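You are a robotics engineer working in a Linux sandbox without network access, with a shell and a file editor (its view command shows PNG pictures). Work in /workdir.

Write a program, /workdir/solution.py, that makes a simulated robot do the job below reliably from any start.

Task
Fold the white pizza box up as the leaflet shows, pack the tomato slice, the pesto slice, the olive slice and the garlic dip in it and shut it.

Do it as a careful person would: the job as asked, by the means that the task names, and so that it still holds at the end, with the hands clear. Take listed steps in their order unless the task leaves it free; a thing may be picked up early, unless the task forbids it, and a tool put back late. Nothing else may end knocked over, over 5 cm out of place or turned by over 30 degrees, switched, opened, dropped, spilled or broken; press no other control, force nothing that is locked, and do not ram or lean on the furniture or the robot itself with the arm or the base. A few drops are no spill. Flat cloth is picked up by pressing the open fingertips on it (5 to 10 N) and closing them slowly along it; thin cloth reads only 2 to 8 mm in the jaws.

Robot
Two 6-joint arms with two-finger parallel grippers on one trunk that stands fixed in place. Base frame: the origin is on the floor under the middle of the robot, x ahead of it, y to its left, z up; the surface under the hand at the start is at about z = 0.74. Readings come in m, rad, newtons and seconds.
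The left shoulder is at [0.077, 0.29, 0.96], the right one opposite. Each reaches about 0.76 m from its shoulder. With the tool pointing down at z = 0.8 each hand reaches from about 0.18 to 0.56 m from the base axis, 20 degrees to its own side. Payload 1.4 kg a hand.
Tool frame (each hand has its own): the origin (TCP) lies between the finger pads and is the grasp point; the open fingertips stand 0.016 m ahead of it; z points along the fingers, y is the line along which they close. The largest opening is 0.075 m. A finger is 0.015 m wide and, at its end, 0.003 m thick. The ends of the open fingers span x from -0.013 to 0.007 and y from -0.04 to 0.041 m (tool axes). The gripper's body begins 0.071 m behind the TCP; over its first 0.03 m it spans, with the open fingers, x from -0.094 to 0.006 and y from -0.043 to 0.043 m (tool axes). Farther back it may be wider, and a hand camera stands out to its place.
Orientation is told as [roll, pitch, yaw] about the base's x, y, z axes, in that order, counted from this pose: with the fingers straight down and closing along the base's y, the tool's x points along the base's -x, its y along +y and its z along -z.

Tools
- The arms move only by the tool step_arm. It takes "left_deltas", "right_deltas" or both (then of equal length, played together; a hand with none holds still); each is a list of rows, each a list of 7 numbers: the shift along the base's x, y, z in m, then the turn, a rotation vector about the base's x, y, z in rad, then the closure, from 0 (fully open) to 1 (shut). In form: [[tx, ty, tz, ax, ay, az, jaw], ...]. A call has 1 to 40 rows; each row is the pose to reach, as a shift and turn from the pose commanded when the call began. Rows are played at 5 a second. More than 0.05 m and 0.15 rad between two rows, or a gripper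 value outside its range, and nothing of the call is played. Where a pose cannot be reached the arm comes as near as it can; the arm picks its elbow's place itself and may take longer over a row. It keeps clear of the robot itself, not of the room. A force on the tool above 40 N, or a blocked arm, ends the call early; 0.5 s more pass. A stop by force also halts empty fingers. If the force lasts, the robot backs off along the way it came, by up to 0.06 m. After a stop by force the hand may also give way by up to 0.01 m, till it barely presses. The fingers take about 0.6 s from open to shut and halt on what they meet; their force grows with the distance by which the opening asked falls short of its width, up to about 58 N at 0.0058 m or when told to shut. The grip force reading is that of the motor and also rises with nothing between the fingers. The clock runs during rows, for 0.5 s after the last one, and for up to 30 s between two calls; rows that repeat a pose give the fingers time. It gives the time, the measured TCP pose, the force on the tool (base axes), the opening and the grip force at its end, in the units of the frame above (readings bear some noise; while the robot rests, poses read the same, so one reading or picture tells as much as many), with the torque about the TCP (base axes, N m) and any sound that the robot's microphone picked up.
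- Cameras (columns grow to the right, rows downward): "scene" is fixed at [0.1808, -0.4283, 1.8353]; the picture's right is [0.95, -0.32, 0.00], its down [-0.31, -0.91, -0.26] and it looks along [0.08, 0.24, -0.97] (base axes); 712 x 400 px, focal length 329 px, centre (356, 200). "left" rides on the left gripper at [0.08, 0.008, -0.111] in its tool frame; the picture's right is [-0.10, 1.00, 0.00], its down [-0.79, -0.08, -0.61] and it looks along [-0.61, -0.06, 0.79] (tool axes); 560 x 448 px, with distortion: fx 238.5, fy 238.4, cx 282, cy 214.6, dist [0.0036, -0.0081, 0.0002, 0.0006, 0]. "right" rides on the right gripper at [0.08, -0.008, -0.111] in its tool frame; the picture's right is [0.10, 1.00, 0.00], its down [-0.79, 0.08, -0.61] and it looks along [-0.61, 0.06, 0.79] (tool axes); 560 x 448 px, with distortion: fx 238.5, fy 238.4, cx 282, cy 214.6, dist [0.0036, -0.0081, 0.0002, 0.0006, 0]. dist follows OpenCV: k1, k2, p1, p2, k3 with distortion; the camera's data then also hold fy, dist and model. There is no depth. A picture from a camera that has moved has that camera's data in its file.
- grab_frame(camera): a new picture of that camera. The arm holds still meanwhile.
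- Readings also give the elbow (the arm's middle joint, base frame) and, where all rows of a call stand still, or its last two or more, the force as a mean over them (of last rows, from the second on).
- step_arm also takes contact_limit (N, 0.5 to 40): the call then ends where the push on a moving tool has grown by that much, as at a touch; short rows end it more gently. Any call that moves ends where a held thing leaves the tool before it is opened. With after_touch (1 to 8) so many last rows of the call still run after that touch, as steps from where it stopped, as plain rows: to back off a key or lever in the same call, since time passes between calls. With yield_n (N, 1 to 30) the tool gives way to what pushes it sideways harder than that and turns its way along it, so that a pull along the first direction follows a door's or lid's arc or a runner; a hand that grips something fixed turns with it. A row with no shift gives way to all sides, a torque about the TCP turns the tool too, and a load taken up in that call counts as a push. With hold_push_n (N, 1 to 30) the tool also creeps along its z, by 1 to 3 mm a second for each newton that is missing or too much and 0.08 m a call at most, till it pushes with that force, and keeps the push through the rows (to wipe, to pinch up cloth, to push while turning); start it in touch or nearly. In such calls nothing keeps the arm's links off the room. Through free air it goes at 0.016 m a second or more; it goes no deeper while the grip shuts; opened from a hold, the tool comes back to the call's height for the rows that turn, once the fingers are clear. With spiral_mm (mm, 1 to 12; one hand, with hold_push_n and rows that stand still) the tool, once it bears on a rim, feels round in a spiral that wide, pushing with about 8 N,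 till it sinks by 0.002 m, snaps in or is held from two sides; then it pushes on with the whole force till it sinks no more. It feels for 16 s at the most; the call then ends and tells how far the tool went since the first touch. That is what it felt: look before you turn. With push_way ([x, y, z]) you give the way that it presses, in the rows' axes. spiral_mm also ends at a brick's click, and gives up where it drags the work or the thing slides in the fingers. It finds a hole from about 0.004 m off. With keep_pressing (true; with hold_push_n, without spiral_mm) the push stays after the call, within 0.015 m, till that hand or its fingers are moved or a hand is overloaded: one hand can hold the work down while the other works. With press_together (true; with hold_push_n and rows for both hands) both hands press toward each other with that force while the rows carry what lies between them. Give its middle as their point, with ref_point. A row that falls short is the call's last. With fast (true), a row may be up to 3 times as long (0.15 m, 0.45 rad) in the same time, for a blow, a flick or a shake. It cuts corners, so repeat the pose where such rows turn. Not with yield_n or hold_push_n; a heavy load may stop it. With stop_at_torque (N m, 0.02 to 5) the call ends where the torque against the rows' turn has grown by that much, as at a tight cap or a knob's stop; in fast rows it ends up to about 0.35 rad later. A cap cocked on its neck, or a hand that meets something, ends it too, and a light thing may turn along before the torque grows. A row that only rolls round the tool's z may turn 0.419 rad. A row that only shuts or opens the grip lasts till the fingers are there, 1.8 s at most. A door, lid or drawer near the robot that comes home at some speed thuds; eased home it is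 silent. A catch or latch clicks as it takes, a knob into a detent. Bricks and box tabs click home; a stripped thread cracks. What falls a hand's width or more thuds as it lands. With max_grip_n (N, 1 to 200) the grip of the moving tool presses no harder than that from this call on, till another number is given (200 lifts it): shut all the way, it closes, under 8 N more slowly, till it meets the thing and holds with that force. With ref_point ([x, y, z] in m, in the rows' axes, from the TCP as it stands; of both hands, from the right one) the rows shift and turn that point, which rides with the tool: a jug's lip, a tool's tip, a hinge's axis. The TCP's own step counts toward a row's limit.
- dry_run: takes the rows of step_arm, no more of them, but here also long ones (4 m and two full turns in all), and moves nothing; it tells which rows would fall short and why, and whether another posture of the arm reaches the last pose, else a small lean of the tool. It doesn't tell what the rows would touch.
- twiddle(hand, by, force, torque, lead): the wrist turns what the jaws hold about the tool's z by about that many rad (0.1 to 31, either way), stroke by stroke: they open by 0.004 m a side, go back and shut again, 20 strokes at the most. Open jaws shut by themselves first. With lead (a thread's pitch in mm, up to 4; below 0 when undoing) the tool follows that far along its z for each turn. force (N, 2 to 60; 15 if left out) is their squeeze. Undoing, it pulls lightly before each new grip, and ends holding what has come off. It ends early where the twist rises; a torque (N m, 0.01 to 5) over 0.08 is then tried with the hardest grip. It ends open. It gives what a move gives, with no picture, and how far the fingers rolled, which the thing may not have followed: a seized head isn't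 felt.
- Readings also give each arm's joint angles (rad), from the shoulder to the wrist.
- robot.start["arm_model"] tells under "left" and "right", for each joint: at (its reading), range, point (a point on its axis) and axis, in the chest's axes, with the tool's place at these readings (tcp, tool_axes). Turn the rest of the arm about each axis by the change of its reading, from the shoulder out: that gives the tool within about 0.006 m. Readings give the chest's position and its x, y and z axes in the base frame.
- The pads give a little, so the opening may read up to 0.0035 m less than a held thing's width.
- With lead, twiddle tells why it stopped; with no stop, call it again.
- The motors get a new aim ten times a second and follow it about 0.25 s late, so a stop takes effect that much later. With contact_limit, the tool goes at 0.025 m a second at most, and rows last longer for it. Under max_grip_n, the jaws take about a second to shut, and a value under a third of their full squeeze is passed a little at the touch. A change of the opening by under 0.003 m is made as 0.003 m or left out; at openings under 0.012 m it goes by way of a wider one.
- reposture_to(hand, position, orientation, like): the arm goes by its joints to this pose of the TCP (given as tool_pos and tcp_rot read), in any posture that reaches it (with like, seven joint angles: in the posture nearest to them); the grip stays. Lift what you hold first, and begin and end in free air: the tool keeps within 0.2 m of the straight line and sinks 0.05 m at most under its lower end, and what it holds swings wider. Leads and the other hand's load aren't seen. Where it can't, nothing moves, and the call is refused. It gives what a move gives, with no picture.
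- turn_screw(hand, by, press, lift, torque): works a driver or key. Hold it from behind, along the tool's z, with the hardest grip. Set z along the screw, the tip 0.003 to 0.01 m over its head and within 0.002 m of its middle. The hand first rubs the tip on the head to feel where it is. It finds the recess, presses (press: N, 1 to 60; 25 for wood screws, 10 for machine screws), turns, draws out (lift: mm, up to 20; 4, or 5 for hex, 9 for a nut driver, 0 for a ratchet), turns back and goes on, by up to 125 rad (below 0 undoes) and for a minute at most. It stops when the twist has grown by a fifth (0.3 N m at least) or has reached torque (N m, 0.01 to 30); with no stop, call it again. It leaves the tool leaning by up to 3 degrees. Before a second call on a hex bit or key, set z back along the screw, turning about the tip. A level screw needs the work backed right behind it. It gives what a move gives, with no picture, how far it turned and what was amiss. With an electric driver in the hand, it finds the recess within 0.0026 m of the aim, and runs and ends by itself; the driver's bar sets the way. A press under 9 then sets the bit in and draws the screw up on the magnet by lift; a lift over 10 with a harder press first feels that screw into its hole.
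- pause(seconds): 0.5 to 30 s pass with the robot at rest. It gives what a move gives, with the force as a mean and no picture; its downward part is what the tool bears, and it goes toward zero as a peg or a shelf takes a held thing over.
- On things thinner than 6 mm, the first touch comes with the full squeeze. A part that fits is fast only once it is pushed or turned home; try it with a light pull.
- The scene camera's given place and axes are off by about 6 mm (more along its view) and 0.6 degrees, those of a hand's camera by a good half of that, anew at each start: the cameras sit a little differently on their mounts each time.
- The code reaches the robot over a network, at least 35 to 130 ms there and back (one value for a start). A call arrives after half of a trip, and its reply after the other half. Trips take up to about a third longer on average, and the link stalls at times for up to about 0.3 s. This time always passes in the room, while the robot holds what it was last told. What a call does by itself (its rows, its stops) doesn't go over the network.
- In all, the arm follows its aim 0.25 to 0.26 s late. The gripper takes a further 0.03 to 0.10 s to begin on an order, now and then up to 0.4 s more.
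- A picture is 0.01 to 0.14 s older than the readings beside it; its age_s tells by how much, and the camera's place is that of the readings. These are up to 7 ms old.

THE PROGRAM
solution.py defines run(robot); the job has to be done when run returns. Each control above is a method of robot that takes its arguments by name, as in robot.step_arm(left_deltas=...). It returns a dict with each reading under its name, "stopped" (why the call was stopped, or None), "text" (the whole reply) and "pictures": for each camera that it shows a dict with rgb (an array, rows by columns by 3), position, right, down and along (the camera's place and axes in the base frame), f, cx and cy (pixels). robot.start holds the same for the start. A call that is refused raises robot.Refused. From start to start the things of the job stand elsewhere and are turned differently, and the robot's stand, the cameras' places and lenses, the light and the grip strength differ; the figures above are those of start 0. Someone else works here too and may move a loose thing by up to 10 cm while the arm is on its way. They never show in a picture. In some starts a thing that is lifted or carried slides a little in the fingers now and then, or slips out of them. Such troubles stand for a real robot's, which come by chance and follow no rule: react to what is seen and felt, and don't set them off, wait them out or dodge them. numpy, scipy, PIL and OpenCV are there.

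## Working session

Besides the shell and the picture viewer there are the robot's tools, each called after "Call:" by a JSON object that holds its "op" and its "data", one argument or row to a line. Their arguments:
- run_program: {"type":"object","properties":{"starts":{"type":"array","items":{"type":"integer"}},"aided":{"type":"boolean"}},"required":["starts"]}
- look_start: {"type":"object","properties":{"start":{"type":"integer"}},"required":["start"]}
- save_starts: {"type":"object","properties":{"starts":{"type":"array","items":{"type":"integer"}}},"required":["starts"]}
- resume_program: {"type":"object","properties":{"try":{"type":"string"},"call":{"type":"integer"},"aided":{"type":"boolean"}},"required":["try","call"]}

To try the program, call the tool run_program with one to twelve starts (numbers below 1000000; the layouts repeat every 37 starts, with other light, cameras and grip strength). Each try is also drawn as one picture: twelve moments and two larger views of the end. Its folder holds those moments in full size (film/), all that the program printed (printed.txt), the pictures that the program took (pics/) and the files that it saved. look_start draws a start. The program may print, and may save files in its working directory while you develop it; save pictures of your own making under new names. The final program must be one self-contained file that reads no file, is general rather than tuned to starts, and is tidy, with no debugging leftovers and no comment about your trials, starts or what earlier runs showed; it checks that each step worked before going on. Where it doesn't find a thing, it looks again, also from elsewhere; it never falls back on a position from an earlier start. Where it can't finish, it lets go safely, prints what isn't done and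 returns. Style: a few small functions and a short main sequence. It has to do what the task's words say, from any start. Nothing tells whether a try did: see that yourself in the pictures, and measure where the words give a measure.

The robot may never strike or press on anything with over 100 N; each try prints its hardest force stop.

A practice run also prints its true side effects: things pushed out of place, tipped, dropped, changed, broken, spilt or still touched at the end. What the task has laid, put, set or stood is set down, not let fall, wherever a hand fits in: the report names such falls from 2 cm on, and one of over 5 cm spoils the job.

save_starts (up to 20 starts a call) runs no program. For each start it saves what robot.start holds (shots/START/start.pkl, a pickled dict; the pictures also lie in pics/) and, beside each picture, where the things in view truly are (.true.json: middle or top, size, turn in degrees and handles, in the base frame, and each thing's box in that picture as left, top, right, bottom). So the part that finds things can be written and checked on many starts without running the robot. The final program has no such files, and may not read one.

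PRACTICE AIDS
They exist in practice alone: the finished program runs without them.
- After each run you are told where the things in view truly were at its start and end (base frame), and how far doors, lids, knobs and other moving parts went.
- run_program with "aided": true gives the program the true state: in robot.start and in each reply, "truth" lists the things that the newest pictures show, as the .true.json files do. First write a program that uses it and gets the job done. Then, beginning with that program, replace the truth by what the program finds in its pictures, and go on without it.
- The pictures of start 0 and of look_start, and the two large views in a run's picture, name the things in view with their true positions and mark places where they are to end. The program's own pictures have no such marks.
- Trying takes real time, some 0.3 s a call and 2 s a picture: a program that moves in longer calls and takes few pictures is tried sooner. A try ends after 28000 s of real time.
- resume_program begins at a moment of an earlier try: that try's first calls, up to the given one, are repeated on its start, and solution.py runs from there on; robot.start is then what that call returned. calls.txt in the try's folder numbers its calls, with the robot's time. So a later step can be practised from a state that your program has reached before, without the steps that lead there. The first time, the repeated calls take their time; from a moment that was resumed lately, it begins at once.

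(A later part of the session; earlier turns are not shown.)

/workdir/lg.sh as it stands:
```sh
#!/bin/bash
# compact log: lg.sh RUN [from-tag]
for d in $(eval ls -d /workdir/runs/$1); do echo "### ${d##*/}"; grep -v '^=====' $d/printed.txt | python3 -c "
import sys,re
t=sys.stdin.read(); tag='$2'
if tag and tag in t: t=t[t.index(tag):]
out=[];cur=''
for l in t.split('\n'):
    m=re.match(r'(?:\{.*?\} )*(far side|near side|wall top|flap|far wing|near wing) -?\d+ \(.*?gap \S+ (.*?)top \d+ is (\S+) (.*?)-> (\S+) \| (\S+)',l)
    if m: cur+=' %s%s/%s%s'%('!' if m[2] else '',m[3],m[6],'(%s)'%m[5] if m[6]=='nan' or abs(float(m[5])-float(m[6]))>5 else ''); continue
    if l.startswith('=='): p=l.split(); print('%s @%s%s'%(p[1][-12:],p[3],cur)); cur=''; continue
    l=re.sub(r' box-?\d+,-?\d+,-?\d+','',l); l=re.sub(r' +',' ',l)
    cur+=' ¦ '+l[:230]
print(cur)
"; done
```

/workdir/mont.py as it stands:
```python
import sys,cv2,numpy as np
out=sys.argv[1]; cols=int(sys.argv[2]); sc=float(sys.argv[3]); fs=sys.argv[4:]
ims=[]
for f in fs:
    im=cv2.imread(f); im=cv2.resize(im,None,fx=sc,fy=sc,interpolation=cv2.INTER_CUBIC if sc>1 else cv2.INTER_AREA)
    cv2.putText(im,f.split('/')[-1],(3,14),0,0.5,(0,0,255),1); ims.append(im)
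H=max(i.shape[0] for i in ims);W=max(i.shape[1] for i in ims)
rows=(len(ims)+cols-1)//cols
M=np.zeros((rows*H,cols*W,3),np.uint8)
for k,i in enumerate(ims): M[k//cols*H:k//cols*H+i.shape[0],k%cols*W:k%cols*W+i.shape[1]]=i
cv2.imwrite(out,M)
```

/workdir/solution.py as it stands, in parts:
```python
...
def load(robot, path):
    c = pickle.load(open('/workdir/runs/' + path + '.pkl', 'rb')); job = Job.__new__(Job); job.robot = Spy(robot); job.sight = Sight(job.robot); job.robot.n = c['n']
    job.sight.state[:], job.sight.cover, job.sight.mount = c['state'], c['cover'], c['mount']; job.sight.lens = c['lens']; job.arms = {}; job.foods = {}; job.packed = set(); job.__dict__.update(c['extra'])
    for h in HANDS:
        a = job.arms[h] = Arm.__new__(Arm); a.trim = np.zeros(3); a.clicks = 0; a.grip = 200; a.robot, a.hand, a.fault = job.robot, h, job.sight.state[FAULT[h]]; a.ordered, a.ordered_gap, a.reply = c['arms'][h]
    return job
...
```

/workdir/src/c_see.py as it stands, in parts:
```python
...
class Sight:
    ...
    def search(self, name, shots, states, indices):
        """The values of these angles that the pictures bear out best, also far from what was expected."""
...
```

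View /workdir/runs/087_start89/film.png

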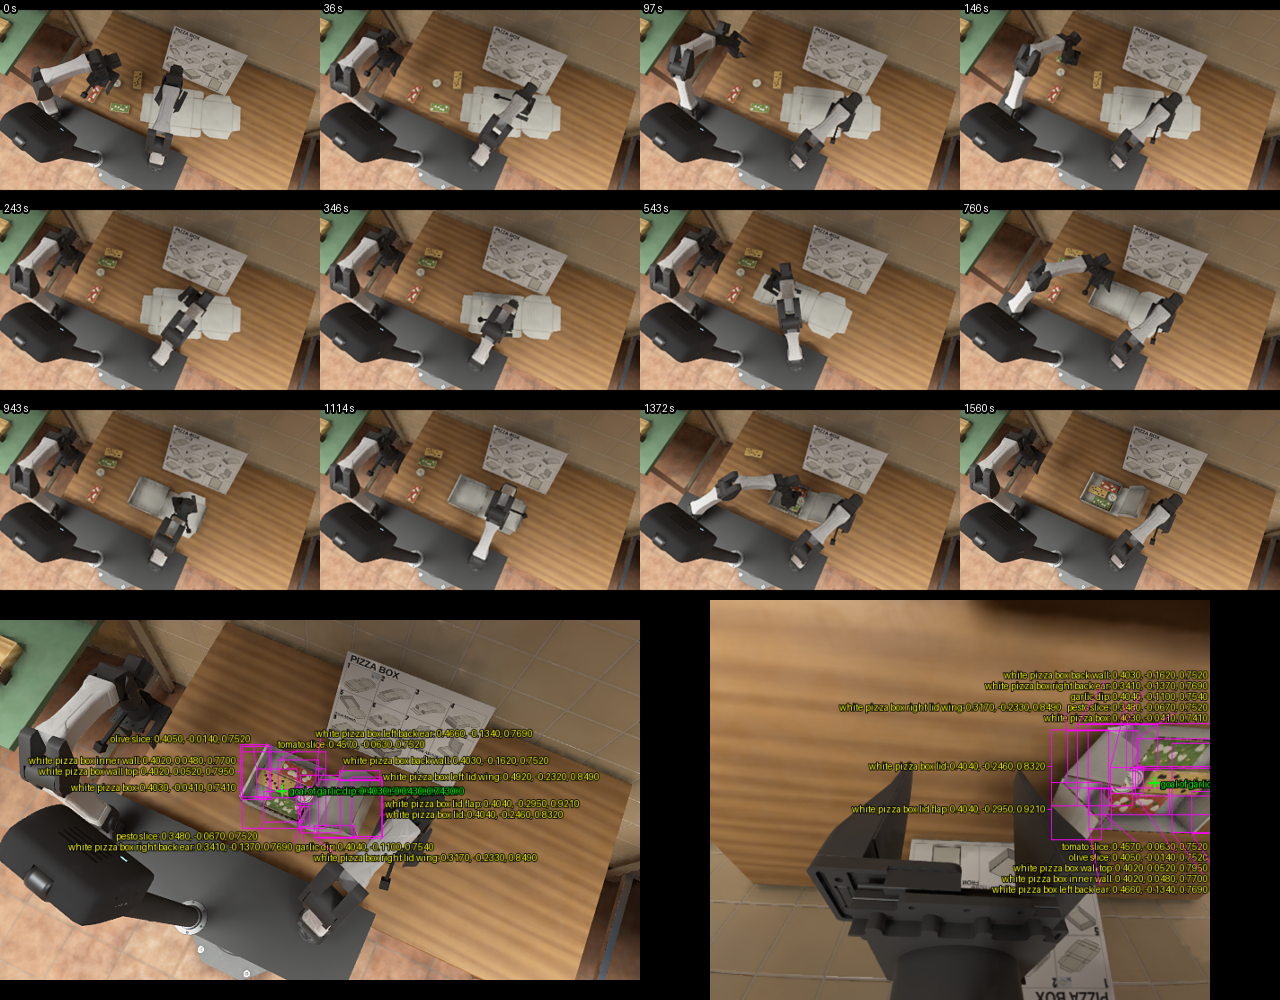

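```bash
cd /workdir; cat > t33.py <<'E'
import pickle,glob,sys,numpy as np
import solution as S
np.set_printoptions(precision=0,suppress=True,linewidth=200)
run=sys.argv[1]; lo,hi=int(sys.argv[2]),int(sys.argv[3])
print([n[:9] for n in S.NAMES])
for f in sorted(glob.glob('runs/%s/fit_*.pkl'%run)):
    n=int(f[-7:-4])
    if lo<=n<=hi:
        name,pic,before,mount,place,true=pickle.load(open(f,'rb'))
        print(n,name[0],place,true)
E
python3 t33.py 087_start89 300 600; grep -n "back ear" runs/087_start89/printed.txt | cut -c1-400; ./lg.sh 087_start89 | sed -E 's/\{see[^}]*\} //g' | grep -A1 -E "back_ears" | cut -c1-800
```

```text
['floor', 'front wal', 'wall top', 'inner wal', 'back wall', 'lid', 'flap', 'far side', 'far wing', 'far front', 'far back ', 'near side', 'near wing', 'near fron', 'near back']
300 l [402. -96.   1.] [ nan  90.  78. 101.   0.  nan  nan  89.  nan  90.  -0.  89.  nan  90. -11.]
305 r [402. -96.   1.] [ nan  90.  78. 101.   0.  nan  nan  89.   0.  90.  -0.  89.  nan  90.  nan]
311 r [402. -96.   1.] [ nan  90.  78. 101.  nan  nan  nan  89.  nan  90.  90.  89.   0.  90. -11.]
320 r [402. -96.   1.] [nan nan 78. nan  0. -0.  0. 89.  0. nan 90. 89.  0. nan 86.]
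322 r [402. -96.   1.] [nan nan nan nan  0. -0.  0. 89.  0. nan 90. 89.  0. nan 86.]
333 r [402. -97.   1.] [nan nan 78. nan  0. -0. 21. nan  0. nan 90. nan  0. 90. 86.]
335 r [402. -97.   1.] [nan nan nan nan  0. -0. 21. 89.  0. nan 90. 89.  0. nan 86.]
345 r [401. -95.   1.] [nan nan 78. nan -0.  0. 45. 89.  0. nan 90. nan  0. nan 86.]
347 r [401. -95.   1.] [nan nan nan nan -0.  0. 45. 89.  0. nan 90. 89.  0. nan 86.]
360 r [401. -94.   1.] [nan nan nan nan -0.  0. 79. 89.  0. nan 90. 89.  0. nan 86.]
362 r [401. -94.   1.] [nan nan nan nan -0.  0. 79. 89.  0. nan 90. 89.  0. nan 86.]
374 r [400. -94.   1.] [nan nan nan nan -0.  0. 79. 89. 19. nan 90. 89.  0. nan 86.]
376 r [400. -94.   1.] [nan nan nan nan -0.  0. 79. 89. 19. nan 90. 89.  0. nan 86.]
388 r [396. -92.  -1.] [nan nan nan nan -0.  0. 78. 89. 34. 90. 90. nan  0. nan 86.]
390 r [396. -92.  -1.] [nan nan nan nan -0.  0. 78. 89. 34. nan 90. 89.  0. nan 86.]
400 r [394. -92.  -1.] [nan nan nan nan -0.  0. 78. 89. 70. 90. 90. 89. nan nan 86.]
402 r [394. -92.  -1.] [nan nan nan nan -0.  0. 78. 89. 70. nan 90. 89.  0. nan 86.]
413 r [389. -92.  -1.] [nan nan nan nan -0.  0. 78. 89. 87. 90. 90. 89. nan nan 86.]
415 r [389. -92.  -1.] [nan nan nan nan -0.  0. 78. 89. 87. nan 90. 89.  0. 90. 86.]
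426 r [393. -92.  -1.] [nan nan 78. nan -0.  0. 78. 89. 87. nan 90. 89.  3. nan 86.]
428 r [393. -92.  -1.] [nan nan nan nan -0.  0. 78. 89. 87. nan 90. 89.  3. 90. 86.]
439 r [398. -92.  -1.] [nan nan 78. nan -0.  0. 78. 89. 87. nan 90. 89. 20. nan 86.]
441 r [398. -92.  -1.] [nan nan nan nan -0.  0. 78. 89. 87. nan 90. 89. 20. 90. 86.]
451 r [408. -89.   1.] [nan nan 78. nan -0.  0. 78. 89. 87. nan 90. 89. 35. nan 86.]
453 r [408. -89.   1.] [nan nan nan nan -0.  0. 78. 89. 87. nan 90. 89. 35. 90. 86.]
464 r [409. -89.   1.] [nan nan nan nan -0.  0. 78. 89. 87. nan 90. 89. 90. 90. 86.]
466 r [409. -89.   1.] [ nan  90.  78. 101.  -0.  nan  nan  89.  nan  90.  90.  89.  nan  90.  86.]
473 r [399. -96.   1.] [nan nan 78. nan  0. -0. 78. 89. 87. nan 90. 89. 90. nan 86.]
476 l [399. -96.   1.] [ nan  90.  78. 101.   0.  nan  nan  89.  nan  90.  90.  89.  nan  90.  86.]
482 r [399. -96.   1.] [ nan  90.  78. 101.  nan  -0.  78.  89.  nan  90.  nan  89.  90.  90.  nan]
493 r [398. -97.   1.] [nan nan nan nan 15. 19. 72. 89. 87. nan 90. 89. 90. nan 86.]
503 l [398. -97.   1.] [ nan  90.  78. 101.  15.  nan  72.  89.  nan  nan  90.  89.  90.  nan  86.]
510 l [398. -97.   1.] [ nan  90.  78. 101.  nan  nan  72.  89.  nan  90.  nan  89.  90.  90.  86.]
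515 l [398. -97.   1.] [ nan  90.  78. 101.  nan  nan  72.  89.  nan  90.  nan  89.  90.  90.  86.]
535 l [398. -97.   1.] [ nan  90.  78. 101.  15.  nan  72.  89.  nan  90.  90.  89.  nan  nan  86.]
541 l [398. -97.   1.] [ nan  90.  78. 101.  nan  19.  72.  89.  nan  90.  nan  89.  90.  90.  nan]
551 l [398. -97.   1.] [ nan  90.  78. 101.  15.  nan  72.  nan  nan  nan  90.  89.  90.  90.  86.]
557 l [398. -97.   1.] [ nan  90.  78. 101.  nan  19.  72.  89.  nan  90.  nan  89.  90.  90.  nan]
563 l [398. -97.   1.] [ nan  90.  78. 101.  nan  19.  72.  nan  nan  90.  nan  89.  90.  90.  86.]
572 l [398. -97.   1.] [ nan  90.  78. 101.  nan  nan  72.  89.  nan  90.  90.  89.  90.  90.  nan]
578 l [398. -97.   1.] [ nan  90.  78. 101.  nan  19.  72.  89.  nan  90.  nan  89.  90.  90.  nan]
581 l [398. -97.   1.] [ nan  90.  78. 101.  nan  19.  72.  89.  nan  90.  nan  89.  90.  90.  nan]
595 r [403. -41.   0.] [nan 90. 78. nan 24. 26. 71. nan 86. nan 90. nan 89. 90. 86.]
600 r [403. -41.   0.] [nan 90. 78. nan 24. 26. 71. nan 86. nan 90. nan 89. 90. 86.]
31:{see 300 l 116/170 [-9.9  5.3  1.1] wall top 78+10} hold 1.6 [-1.  -2.5 -0.4] {see 305 r 61/117 [-9.9  5.5  1.2] wall top 78+10} far back ear miss [5.8 1.7 4. ] | 152 89 g0/35 F-1,-1,1 box402,-96,1 
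33:{see 311 r 56/152 [-9.9  5.8  1.2] wall top 78+10} near back ear miss [-4.1 -0.5 -1.7] | 145 89 g0/35 F-1,-1,0 box402,-96,1 
ld_back_ears @320 ¦ hold 1.6 [-1. -2.5 -0.4] far back ear miss [5.8 1.7 4. ] | 152 89 g0/35 F-1,-1,1  ¦  seek right 56/152 -> 55/152 [-5.8 1.3 1.2] ¦ near back ear miss [-4.1 -0.5 -1.7] | 145 89 g0/35 F-1,-1,0  ¦ -> [91, 87] | 90 86 g75/0 F1,0,0 
creaseflap @360 50/21 88/45 133/79
```

```bash
cd /workdir; grep -v '^=====' runs/087_start91/printed.txt | sed -n '/== packtomato/,$p' | cut -c1-900
```

```text
== packtomato call 507 t 1328
pes 0.29 moved [-1.1  0.3] err [-4.7  3.9] pes 0.29 moved [ 0.6 -0.1] err [-4.1  3.8] (0, 0, 0) gap 42.0/4.6
down 42.0/4.7 pes 0.29 moved [-1.  -0.3] err [-4.   4.7] pes 0.27 moved [-0.1 -0.3] err [-4.1  4.4] (30, 0, 0) gap 41.9/5.1
{see 527 l 46/82 [3.8 6.1 1.1] wall top 78+10} down 41.9/4.2 {see 533 l 154/262 [3.9 6.  1.1] wall top 78+10 near wing 84+16}   in box 0.29 pull [-0.9 -2.2] true [-55 -25  12   1   0]
== packpesto  call 533 t 1375
oli 0.29 moved [-0.6  0.1] err [-3.6  8.1] oli 0.27 moved [0.  0.2] err [-3.5  8.4] (30, -24, 0) gap 42.4/3.8
   seek left 66/180 -> 68/183 [-2.6 -2.7 -0.5]
{see 542 l 66/180 [3.8 5.9 1.1] wall top 78+10 near wing 84+16} down 42.3/3.3 {see 548 l 86/133 [3.8 5.7 1.1] wall top 78+10 near wing 84+16}   in box -0.04 pull [-21.5 -51.4] true [ -4  71  52   7 138]
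   seek left 25/133 -> 109/155 [-2.5  9.9  1.5]
{see 552 l 0/1 [3.3 5.6 0.6] wall top 78+10 near wing 84+16}   in box 0.08 pull [-23.3 -52.5] true [ -3  72  50   0 134]
{see 556 l 165/260 [2.5 3.3 0.8] wall top 78+10 near wing 84+17}   in box -0.06 pull [  0.7 -72.2] true [-13  76  53   0 129]
== packolive  call 594 t 1556
== pack_all call 594 t 1556
   seek right 20/89 -> 48/90 [ 0.6 19.1 -0.5]
{see 597 r 0/1 [3.1 4.4 1.3] wall top 78+10} MISHAP the box has been moved | g75/0 F-2,-2,1 box383,-57,-1 
{see 604 r 221/485 [0.7 6.4 1.4] wall top 78+10} {see 606 r 47/89 [0.9 6.3 1.3] wall top 78+10} {see 613 r 187/399 [1.2 7.4 1.6] wall top 78+10} shifted [388.2 -87.6   1.6] | g75/0 F-1,0,1 box387,-95,0 
{see 616 l 152/239 [1.4 7.2 1.6] wall top 78+10 near wing 84+17} hold 11.5 [ 3.  -5.5  1.6] tucked False [ 1.1  5.9 24.7] | 85 69 110 90 87 g0/39 F-2,-10,24 box384,-71,1 
tucked False [ 0.   6.  31.1] | nan 66 133 90 87 g0/38 F-2,-8,26 box385,-69,0 
tucked False [ 1.6  7.7 36.5] | nan 66 111 90 88 g0/39 F-3,-5,16 box385,-68,0 
   seek right 41/151 -> 60/198 [ 9.9 -2.1 -3.2]
{see 658 r 41/151 [  2.4 -17.9   1.5] wall top 78+10 near wing 84+16} -> 47 40 | 44 36 80 90 84 g75/0 F1,-1,-1 box385,-69,0 
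MISHAP the lid does not stay shut | g75/0 F1,-1,-1 box385,-69,0 
{see 664 l 221/484 [0.1 1.2 0.6] wall top 78+10 near wing 84+16} [! 666  29 (right hand): the force on the tool passed its limit at 46 N ] [! 667  3 (right hand): the force on the tool passed its limit at 60 N ]    seek right 0/130 -> 1/6 [24.9 59.7  0.2]
{see 668 r 0/130 [ 39.1 -68.8 -14.4] back wall 60-17 lid 59-20 near wing 80+20} MISHAP the box has been moved
```

```bash
cd /workdir; cat > t34.py <<'E'
import pickle,sys,cv2,numpy as np
run=sys.argv[1]; ims=[]
for n in sys.argv[2:]:
    name,pic,*_=pickle.load(open('runs/%s/fit_%03d.pkl'%(run,int(n)),'rb'))
    for p in pic: 
        im=np.ascontiguousarray(p['rgb'][...,::-1]).copy(); cv2.putText(im,n,(5,20),0,0.7,(0,255,255),2); ims.append(cv2.resize(im,(560,448)))
while len(ims)%3: ims.append(ims[0]*0)
cv2.imwrite('v/m.png',np.vstack([np.hstack(ims[i:i+3]) for i in range(0,len(ims),3)]))
E
python3 t34.py 087_start91 533 542 548 552 556; sed -n 533,550p runs/087_start91/calls.txt; for d in runs/087_start*; do echo -n "${d##*/} "; grep -A0 -h -E '^\{?.*-> \[[0-9]+, [0-9]+\] ' $d/printed.txt | sed -E 's/\{see[^}]*\} //g' | tr '\n' ' '| cut -c1-100; grep -h "back ear miss" $d/printed.txt | sed -E 's/.*(far|near) back ear miss/\1/' | tr '\n' ' ' | cut -c1-200;  grep -h -A1 " up \[" $d/printed.txt | sed -E 's/\{see[^}]*\} //g' | tr '\n' ' ' | cut -c1-200; done
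```

```text
533 1375.4 s grab_frame
534 1380.9 s step_arm
535 1381.0 s grab_frame
536 1382.3 s step_arm
537 1382.4 s grab_frame
538 1384.0 s step_arm
539 1388.2 s step_arm
540 1392.6 s step_arm
541 1393.6 s step_arm
542 1393.7 s grab_frame
543 1398.7 s step_arm
544 1399.9 s step_arm
545 1402.1 s step_arm
546 1403.3 s step_arm
547 1409.0 s step_arm
548 1409.1 s grab_frame
549 1415.7 s step_arm
550 1423.3 s step_arm
087_start74 -> [87, 87] | 86 86 g75/0 F1,0,0 box388,-97,1  
far [5.6 0.5 1.7] | 145 89 g0/44 F0,-2,0 box388,-97,1  near [-4.8 -0.4 -0. ] | 146 89 g0/44 F0,-1,0 box388,-97,1  
hold 0.6 [-0.1 -1.5  0.4] up [  1.6 -17.6   8.9] | nan 14 46 g2/58 F2,-3,2 box391,-86,1  -> 21 -1 | 22 -2 nan g73/0 F-1,0,0 box391,-86,0  
087_start77 -> [89, 88] | 89 87 g75/0 F1,1,0 box391,-94,1  
far [ 6.6 -0.5  1.5] | 149 89 g0/38 F-2,0,1 box391,-94,1  near [-5.2 -0.7  0.3] | 147 89 g0/37 F1,-1,-1 box391,-94,1  
hold 2.1 [ 0.4 -1.2  0.9] up [ -0.7 -21.   10.6] | nan 14 49 g2/52 F1,-2,4 box390,-91,1  -> 20 -1 | 20 -2 79 g73/0 F-1,0,-1 box390,-91,1  
087_start78 -> [89, 88] | 88 87 g75/0 F1,0,-1 box390,-96,0  
far [ 5.4 -0.1  1.4] | 149 89 g0/36 F-1,0,1 box390,-96,0  near [-5.6  0.3  0.5] | 147 89 g0/35 F1,0,0 box390,-96,0  
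hold 0.8 [-0.8  0.5 -0.4] up [  1.6 -20.5  11.1] | nan 14 50 g2/51 F2,-1,4 box392,-90,1  -> 19 -1 | 19 -2 82 g73/0 F-2,1,0 box392,-90,1  
087_start79 -> [91, 90] | 91 88 g75/0 F0,-1,1 box390,-94,2  
far [5.1 2.2 1.1] | 152 89 g0/42 F-1,-1,0 box390,-94,2  near [-5.1  2.5 -0.4] | 148 89 g0/40 F-1,-1,0 box390,-94,2  
hold 1.8 [-1.3 -0.6  0.4] up [ -0.  -20.3  10.7] | nan 14 48 g2/54 F3,-3,5 box383,-81,2  -> 20 -2 | 20 -2 77 g73/0 F0,0,0 box383,-81,2  
087_start82 -> [89, 90] | 89 89 g75/0 F1,0,0 box378,-98,2  
far [4.5 1.5 0.6] | 150 89 g0/42 F0,0,2 box379,-98,2  near [-6.1 -1.2 -1.3] | 149 89 g0/44 F1,-1,-1 box379,-98,2  
hold 1.0 [-0.1 -0.3  0.3] up [  0.7 -18.3   8.7] | 76 14 47 g2/49 F0,-3,3 box378,-96,2  -> 20 -1 | 21 -2 81 g73/0 F0,0,1 box378,-96,2  
087_start83 -> [88, 90] | 88 88 g75/0 F1,-1,0 box377,-100,2  
far [4.7 1.2 1.5] | 148 89 g0/44 F-1,0,0 box377,-100,1  near [-6.5  0.8 -0.4] | 148 89 g0/42 F0,-1,0 box377,-100,2  
hold 0.8 [ 1.5 -2.   0.1] up [ -0.9 -17.7   9.9] | nan 14 47 g2/59 F2,-3,3 box379,-97,2  -> 21 -1 | 21 -2 77 g73/0 F-1,0,-1 box379,-97,2  
087_start86 -> [90, 90] | 89 88 g75/0 F1,-1,0 box397,-94,2  
far [ 4.5 -0.2  0.2] | 149 89 g0/42 F-2,0,0 box398,-94,2  near [-4.5 -0.8  0.1] | 148 89 g0/42 F0,0,-1 box398,-94,2  
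hold 1.3 [ 0.9 -1.2 -0.1] up [  1.  -20.8   8.9] | nan 13 48 g2/54 F1,-2,3 box394,-92,2  -> 20 -2 | 20 -2 77 g75/0 F-2,0,-1 box394,-92,2  
087_start87 -> [90, 91] | 89 89 g75/0 F1,-1,0 box398,-94,3  
far [5.9 2.  2.3] | 150 89 g0/39 F-1,-1,0 box398,-94,3  near [-5.6  1.  -0.7] | 150 89 g0/42 F2,0,-1 box398,-94,3  
hold 1.2 [ 1.7 -0.3  0.2] up [  2.7 -17.8   9.8] | nan 14 47 g2/57 F2,-3,3 box403,-87,3  -> 20 -0 | 21 -2 80 g75/0 F-1,1,0 box403,-87,3  
087_start89 -> [91, 87] | 90 86 g75/0 F1,0,0 box402,-96,1  
far [5.8 1.7 4. ] | 152 89 g0/35 F-1,-1,1 box402,-96,1  near [-4.1 -0.5 -1.7] | 145 89 g0/35 F-1,-1,0 box402,-96,1  
hold 1.5 [ 0.4 -2.6  0.6] up [ 2.8 -5.6 -3.3] | nan 51 32 g2/50 F2,-2,0 box398,-97,1  -> 27 3 | 15 19 72 g73/0 F-2,1,0 box398,-97,1  
087_start91 -> [91, 90] | 89 90 g75/0 F-2,-1,0 box382,-95,1  
far [5.3 0.1 0.7] | 150 89 g0/35 F-2,-1,0 box382,-95,1  near [-6.   0.3 -0.9] | 151 89 g0/39 F0,-1,1 box382,-95,1  
hold 1.2 [ 1.  -2.6  0.5] up [ -0.2 -19.   11.1] | nan 14 48 g2/50 F1,-2,4 box385,-89,-2  -> 19 -1 | 20 -2 nan g75/0 F-2,-2,0 box385,-89,-2  
087_start92 -> [89, 84] | 88 84 g75/0 F2,1,0 box387,-95,3  
far [3.9 1.9 1.5] | 149 89 g0/41 F1,0,-1 box387,-95,3  near [-2.7 -2.5  0.1] | 141 89 g0/44 F1,-2,-1 box387,-95,3  
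hold 1.2 [ 0.3 -0.3  0.3] up [  0.9 -18.7   8.5] | nan 15 46 g2/54 F1,-2,4 box385,-90,2  -> 20 1 | 21 1 79 g75/0 F-2,1,0 box385,-90,2  
087_start93 -> [90, 88] | 89 87 g75/0 F2,0,0 box389,-98,0  
far [6.  1.8 1.5] | 150 89 g0/42 F-1,-1,0 box390,-98,0  near [-4.7 -0.2 -0.7] | 147 89 g0/41 F0,-1,-1 box389,-98,0  
hold 1.0 [-1.6 -0.7 -0.3] up [  1.8 -17.6  11.3] | nan 14 48 g2/55 F1,-2,3 box389,-92,1  -> 20 -1 | 21 -2 79 g75/0 F-1,0,0 box389,-92,1  
```

View /workdir/v/m.png

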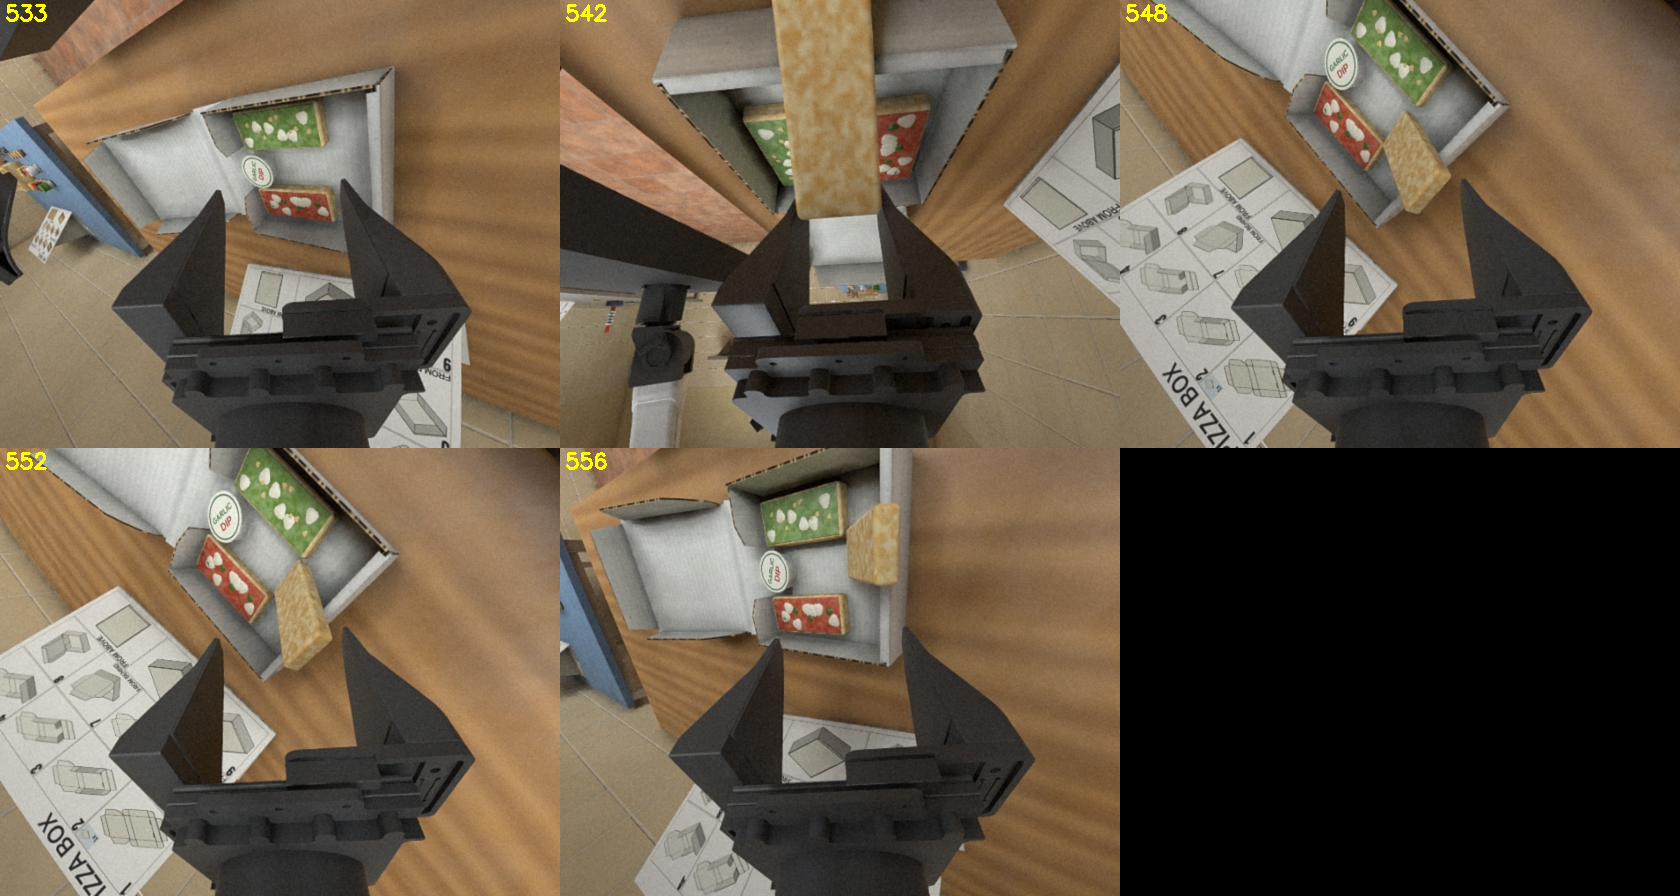

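```bash
cd /workdir; ls runs/087_start91/pics | tail -n 75 | grep png | tr '\n' ' '; grep -c grab_frame <(sed -n 1,537p runs/087_start91/calls.txt); ls runs/087_start91/film; grep -v '^=====' runs/087_start91/printed.txt | sed -n '1,/== clear_table/p' | cut -c1-400; grep -v '^=====' runs/087_start91/printed.txt | sed -n '/== raise_lid/,/== packtomato/p' | cut -c1-400
```

```text
577_left.png 579_left.png 585_left.png 591_left.png 593_left.png 595_left.png 600_left.png 606_left.png 610_left.png 615_left.png 617_left.png 619_left.png 621_left.png 623_left.png 625_left.png 627_left.png 630_left.png 632_left.png 635_left.png 638_left.png 640_left.png 642_left.png 645_left.png 647_left.png 649_left.png 652_left.png 657_right.png 661_right.png 664_right.png 667_right.png 672_right.png 674_right.png 677_left.png 718_right.png 720_right.png 724_left.png 726_left.png 730_right.png 135
00_0s.png
01_51s.png
02_94s.png
03_162s.png
04_268s.png
05_387s.png
06_606s.png
07_795s.png
08_985s.png
09_1226s.png
10_1439s.png
11_1732s.png
oli 0.10 moved [48.2 34.4] err [-4.8  0.6] oli 0.27 moved [30.1 24.4] err [-3.6  4. ] oli 0.27 moved [0.2 0.5] err [-3.4  4.5] oli 0.23 moved [-2.4  0.1] err [-5.9  4.6] (15, 0, 0) gap 43.5/3.6
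oli 0.26 moved [-1.5  1.7] err [-4.4  7.2] oli 0.23 moved [-0.5  0.2] err [-4.9  7.4] (15, 0, 0) gap 42.6/4.3
down 42.6/3.8 tom 0.26 moved [ 1.2 -1.5] err [-0.1  0.6] tom 0.26 moved [-0.1  0.1] err [-0.3  0.8] (0, 15, 0) gap 43.3/3.4
down 43.3/3.2 gar 0.25 moved [ 0.4 -4.4] err [-0.3  2. ] gar 0.22 moved [0.2 0.8] err [-0.1  2.8] (15, 0, 0) gap 50.4/6.1
down 50.4/6.3 == clear_table call 87 t 206
== raise_lid call 476 t 1254
gar 0.26 moved [-3.1  1.7] err [-4.1  4.7] gar 0.22 moved [0.3 0.9] err [-3.8  5.6] (30, 0, 0) gap 50.4/5.8
{see 486 l 62/145 [3.7 6.2 1.1] wall top 78+10 near wing 84+16} down 50.4/6.4 {see 492 l 128/192 [3.8 6.1 1.1] wall top 78+10 near wing 84+16}   in box 0.33 pull [-1.8  1.2] true [  0 -71  14 -20   0]
== packgarlic call 492 t 1294
tom 0.22 moved [-1.1  5.4] err [-4.1 11.4] tom 0.21 moved [0.2 0.6] err [-3.8 12. ] (30, 0, 0) gap 42.1/4.4
{see 501 l 45/77 [3.6 6.2 1.2] wall top 78+10} down 42.1/4.6 {see 507 l 90/123 [3.8 6.1 1.1] wall top 78+10 near wing 84+16}   in box 0.26 pull [-0.2  2.1] true [ 55 -29  12   2   0]
== packtomato call 507 t 1328
```

```bash
cd /workdir; P=runs/087_start91/pics; python3 mont.py v/m.png 3 1 $P/591_left.png $P/593_left.png $P/595_left.png $P/600_left.png $P/579_left.png $P/585_left.png
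```

```text
(no output)
```

View /workdir/v/m.png

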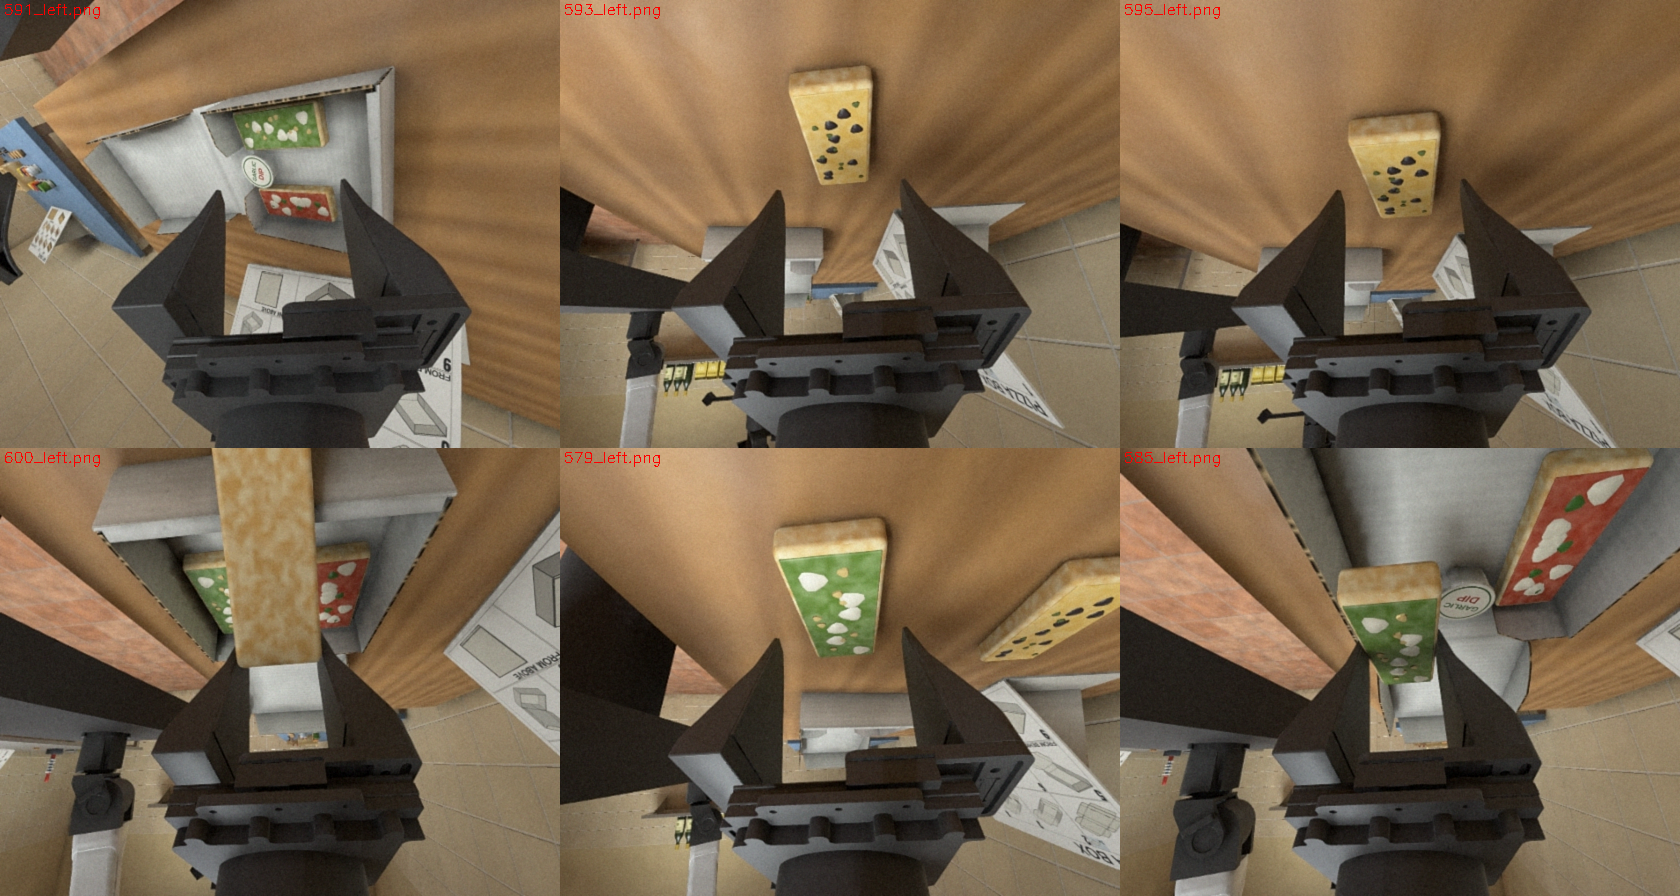

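```bash
cd /workdir; cat > t35.py <<'E'
import pickle,sys,cv2,glob,re,numpy as np,os
ims=[]
for d in sorted(glob.glob('runs/08[57]_start*')+glob.glob('runs/08[0-4]_start*')):
    t=open(d+'/printed.txt').read()
    a=re.search(r'== packpesto +call (\d+)',t); b=re.search(r'== packolive +call (\d+)',t)
    if not(a and b): continue
    fs=[f for f in sorted(glob.glob(d+'/fit_*.pkl')) if int(a[1])<int(f[-7:-4])<=int(b[1])]
    name,pic,*_=pickle.load(open(fs[0],'rb'))
    im=np.ascontiguousarray(pic[0]['rgb'][:300,180:400,::-1]).copy(); cv2.putText(im,d[5:8]+'_'+d[14:],(5,20),0,0.6,(0,255,255),2)
    g=re.findall(r'\(\d+, -24, 0\) gap (\S+)',t); cv2.putText(im,g[0] if g else '',(5,290),0,0.6,(0,255,255),2)
    ims.append(cv2.resize(im,(176,240)))
print(len(ims))
while len(ims)%9: ims.append(ims[0]*0)
cv2.imwrite('v/m.png',np.vstack([np.hstack(ims[i:i+9]) for i in range(0,len(ims),9)]))
E
python3 t35.py
```

```text
12
```

View /workdir/v/m.png

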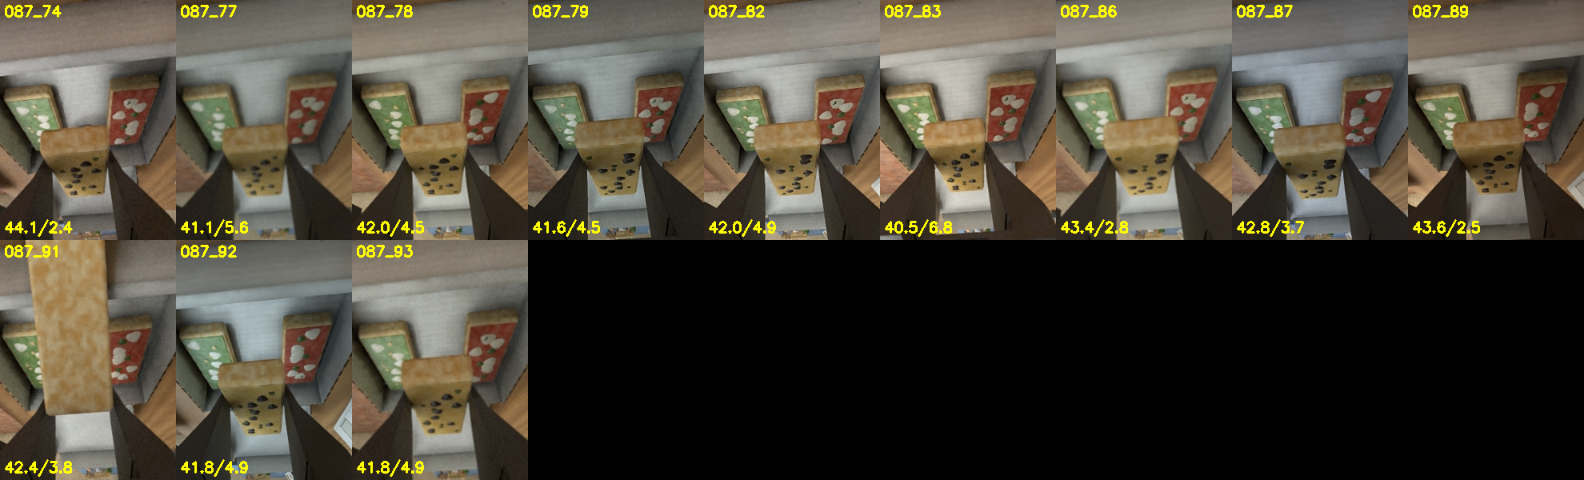

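```bash
cd /workdir; cat > t35.py <<'E'
import pickle,sys,cv2,glob,re,numpy as np,os
ims=[]
for d in sorted(glob.glob(sys.argv[1])):
    t=open(d+'/printed.txt').read()
    a=re.search(r'== packgarlic +call (\d+)',t); b=re.search(r'== packolive +call (\d+)',t)
    if not(a and b): continue
    for f in [f for f in sorted(glob.glob(d+'/fit_*.pkl')) if int(a[1])<int(f[-7:-4])<=int(b[1])]:
        name,pic,*_=pickle.load(open(f,'rb'))
        im=np.ascontiguousarray(pic[0]['rgb'][:300,180:400,::-1]).copy()
        if im[215:235,45:55].mean()>70 and 0: continue
        calls=open(d+'/calls.txt').read().split('\n')
        cv2.putText(im,d[5:8]+'_'+d[14:]+' '+f[-7:-4],(5,20),0,0.6,(0,255,255),2)
        ims.append((d,cv2.resize(im,(132,180))))
rows=[]
for d in sorted({d for d,_ in ims}):
    r=[im for e,im in ims if e==d][:7]
    rows.append(np.hstack(r+[r[0]*0]*(7-len(r))))
if len(rows)%2: rows.append(rows[0]*0)
cv2.imwrite('v/m.png',np.vstack([np.hstack(rows[i:i+2]) for i in range(0,len(rows),2)]))
E
python3 t35.py 'runs/087_start*'; ls runs | tail -n 40 | tr '\n' ' '
```

```text
079_start46 079_start47 079_start50 079_start54 079_start8 080_start0 080_start42 080_start46 080_start47 080_start54 080_start8 081_start14 081_start38 081_start39 081_start40 081_start41 081_start43 081_start44 081_start47 081_start48 081_start49 081_start53 081_start54 082_start49 083_start49 084_start49 085_start49 086_start49 087_start74 087_start77 087_start78 087_start79 087_start82 087_start83 087_start86 087_start87 087_start89 087_start91 087_start92 087_start93 # Notes (dev)
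```

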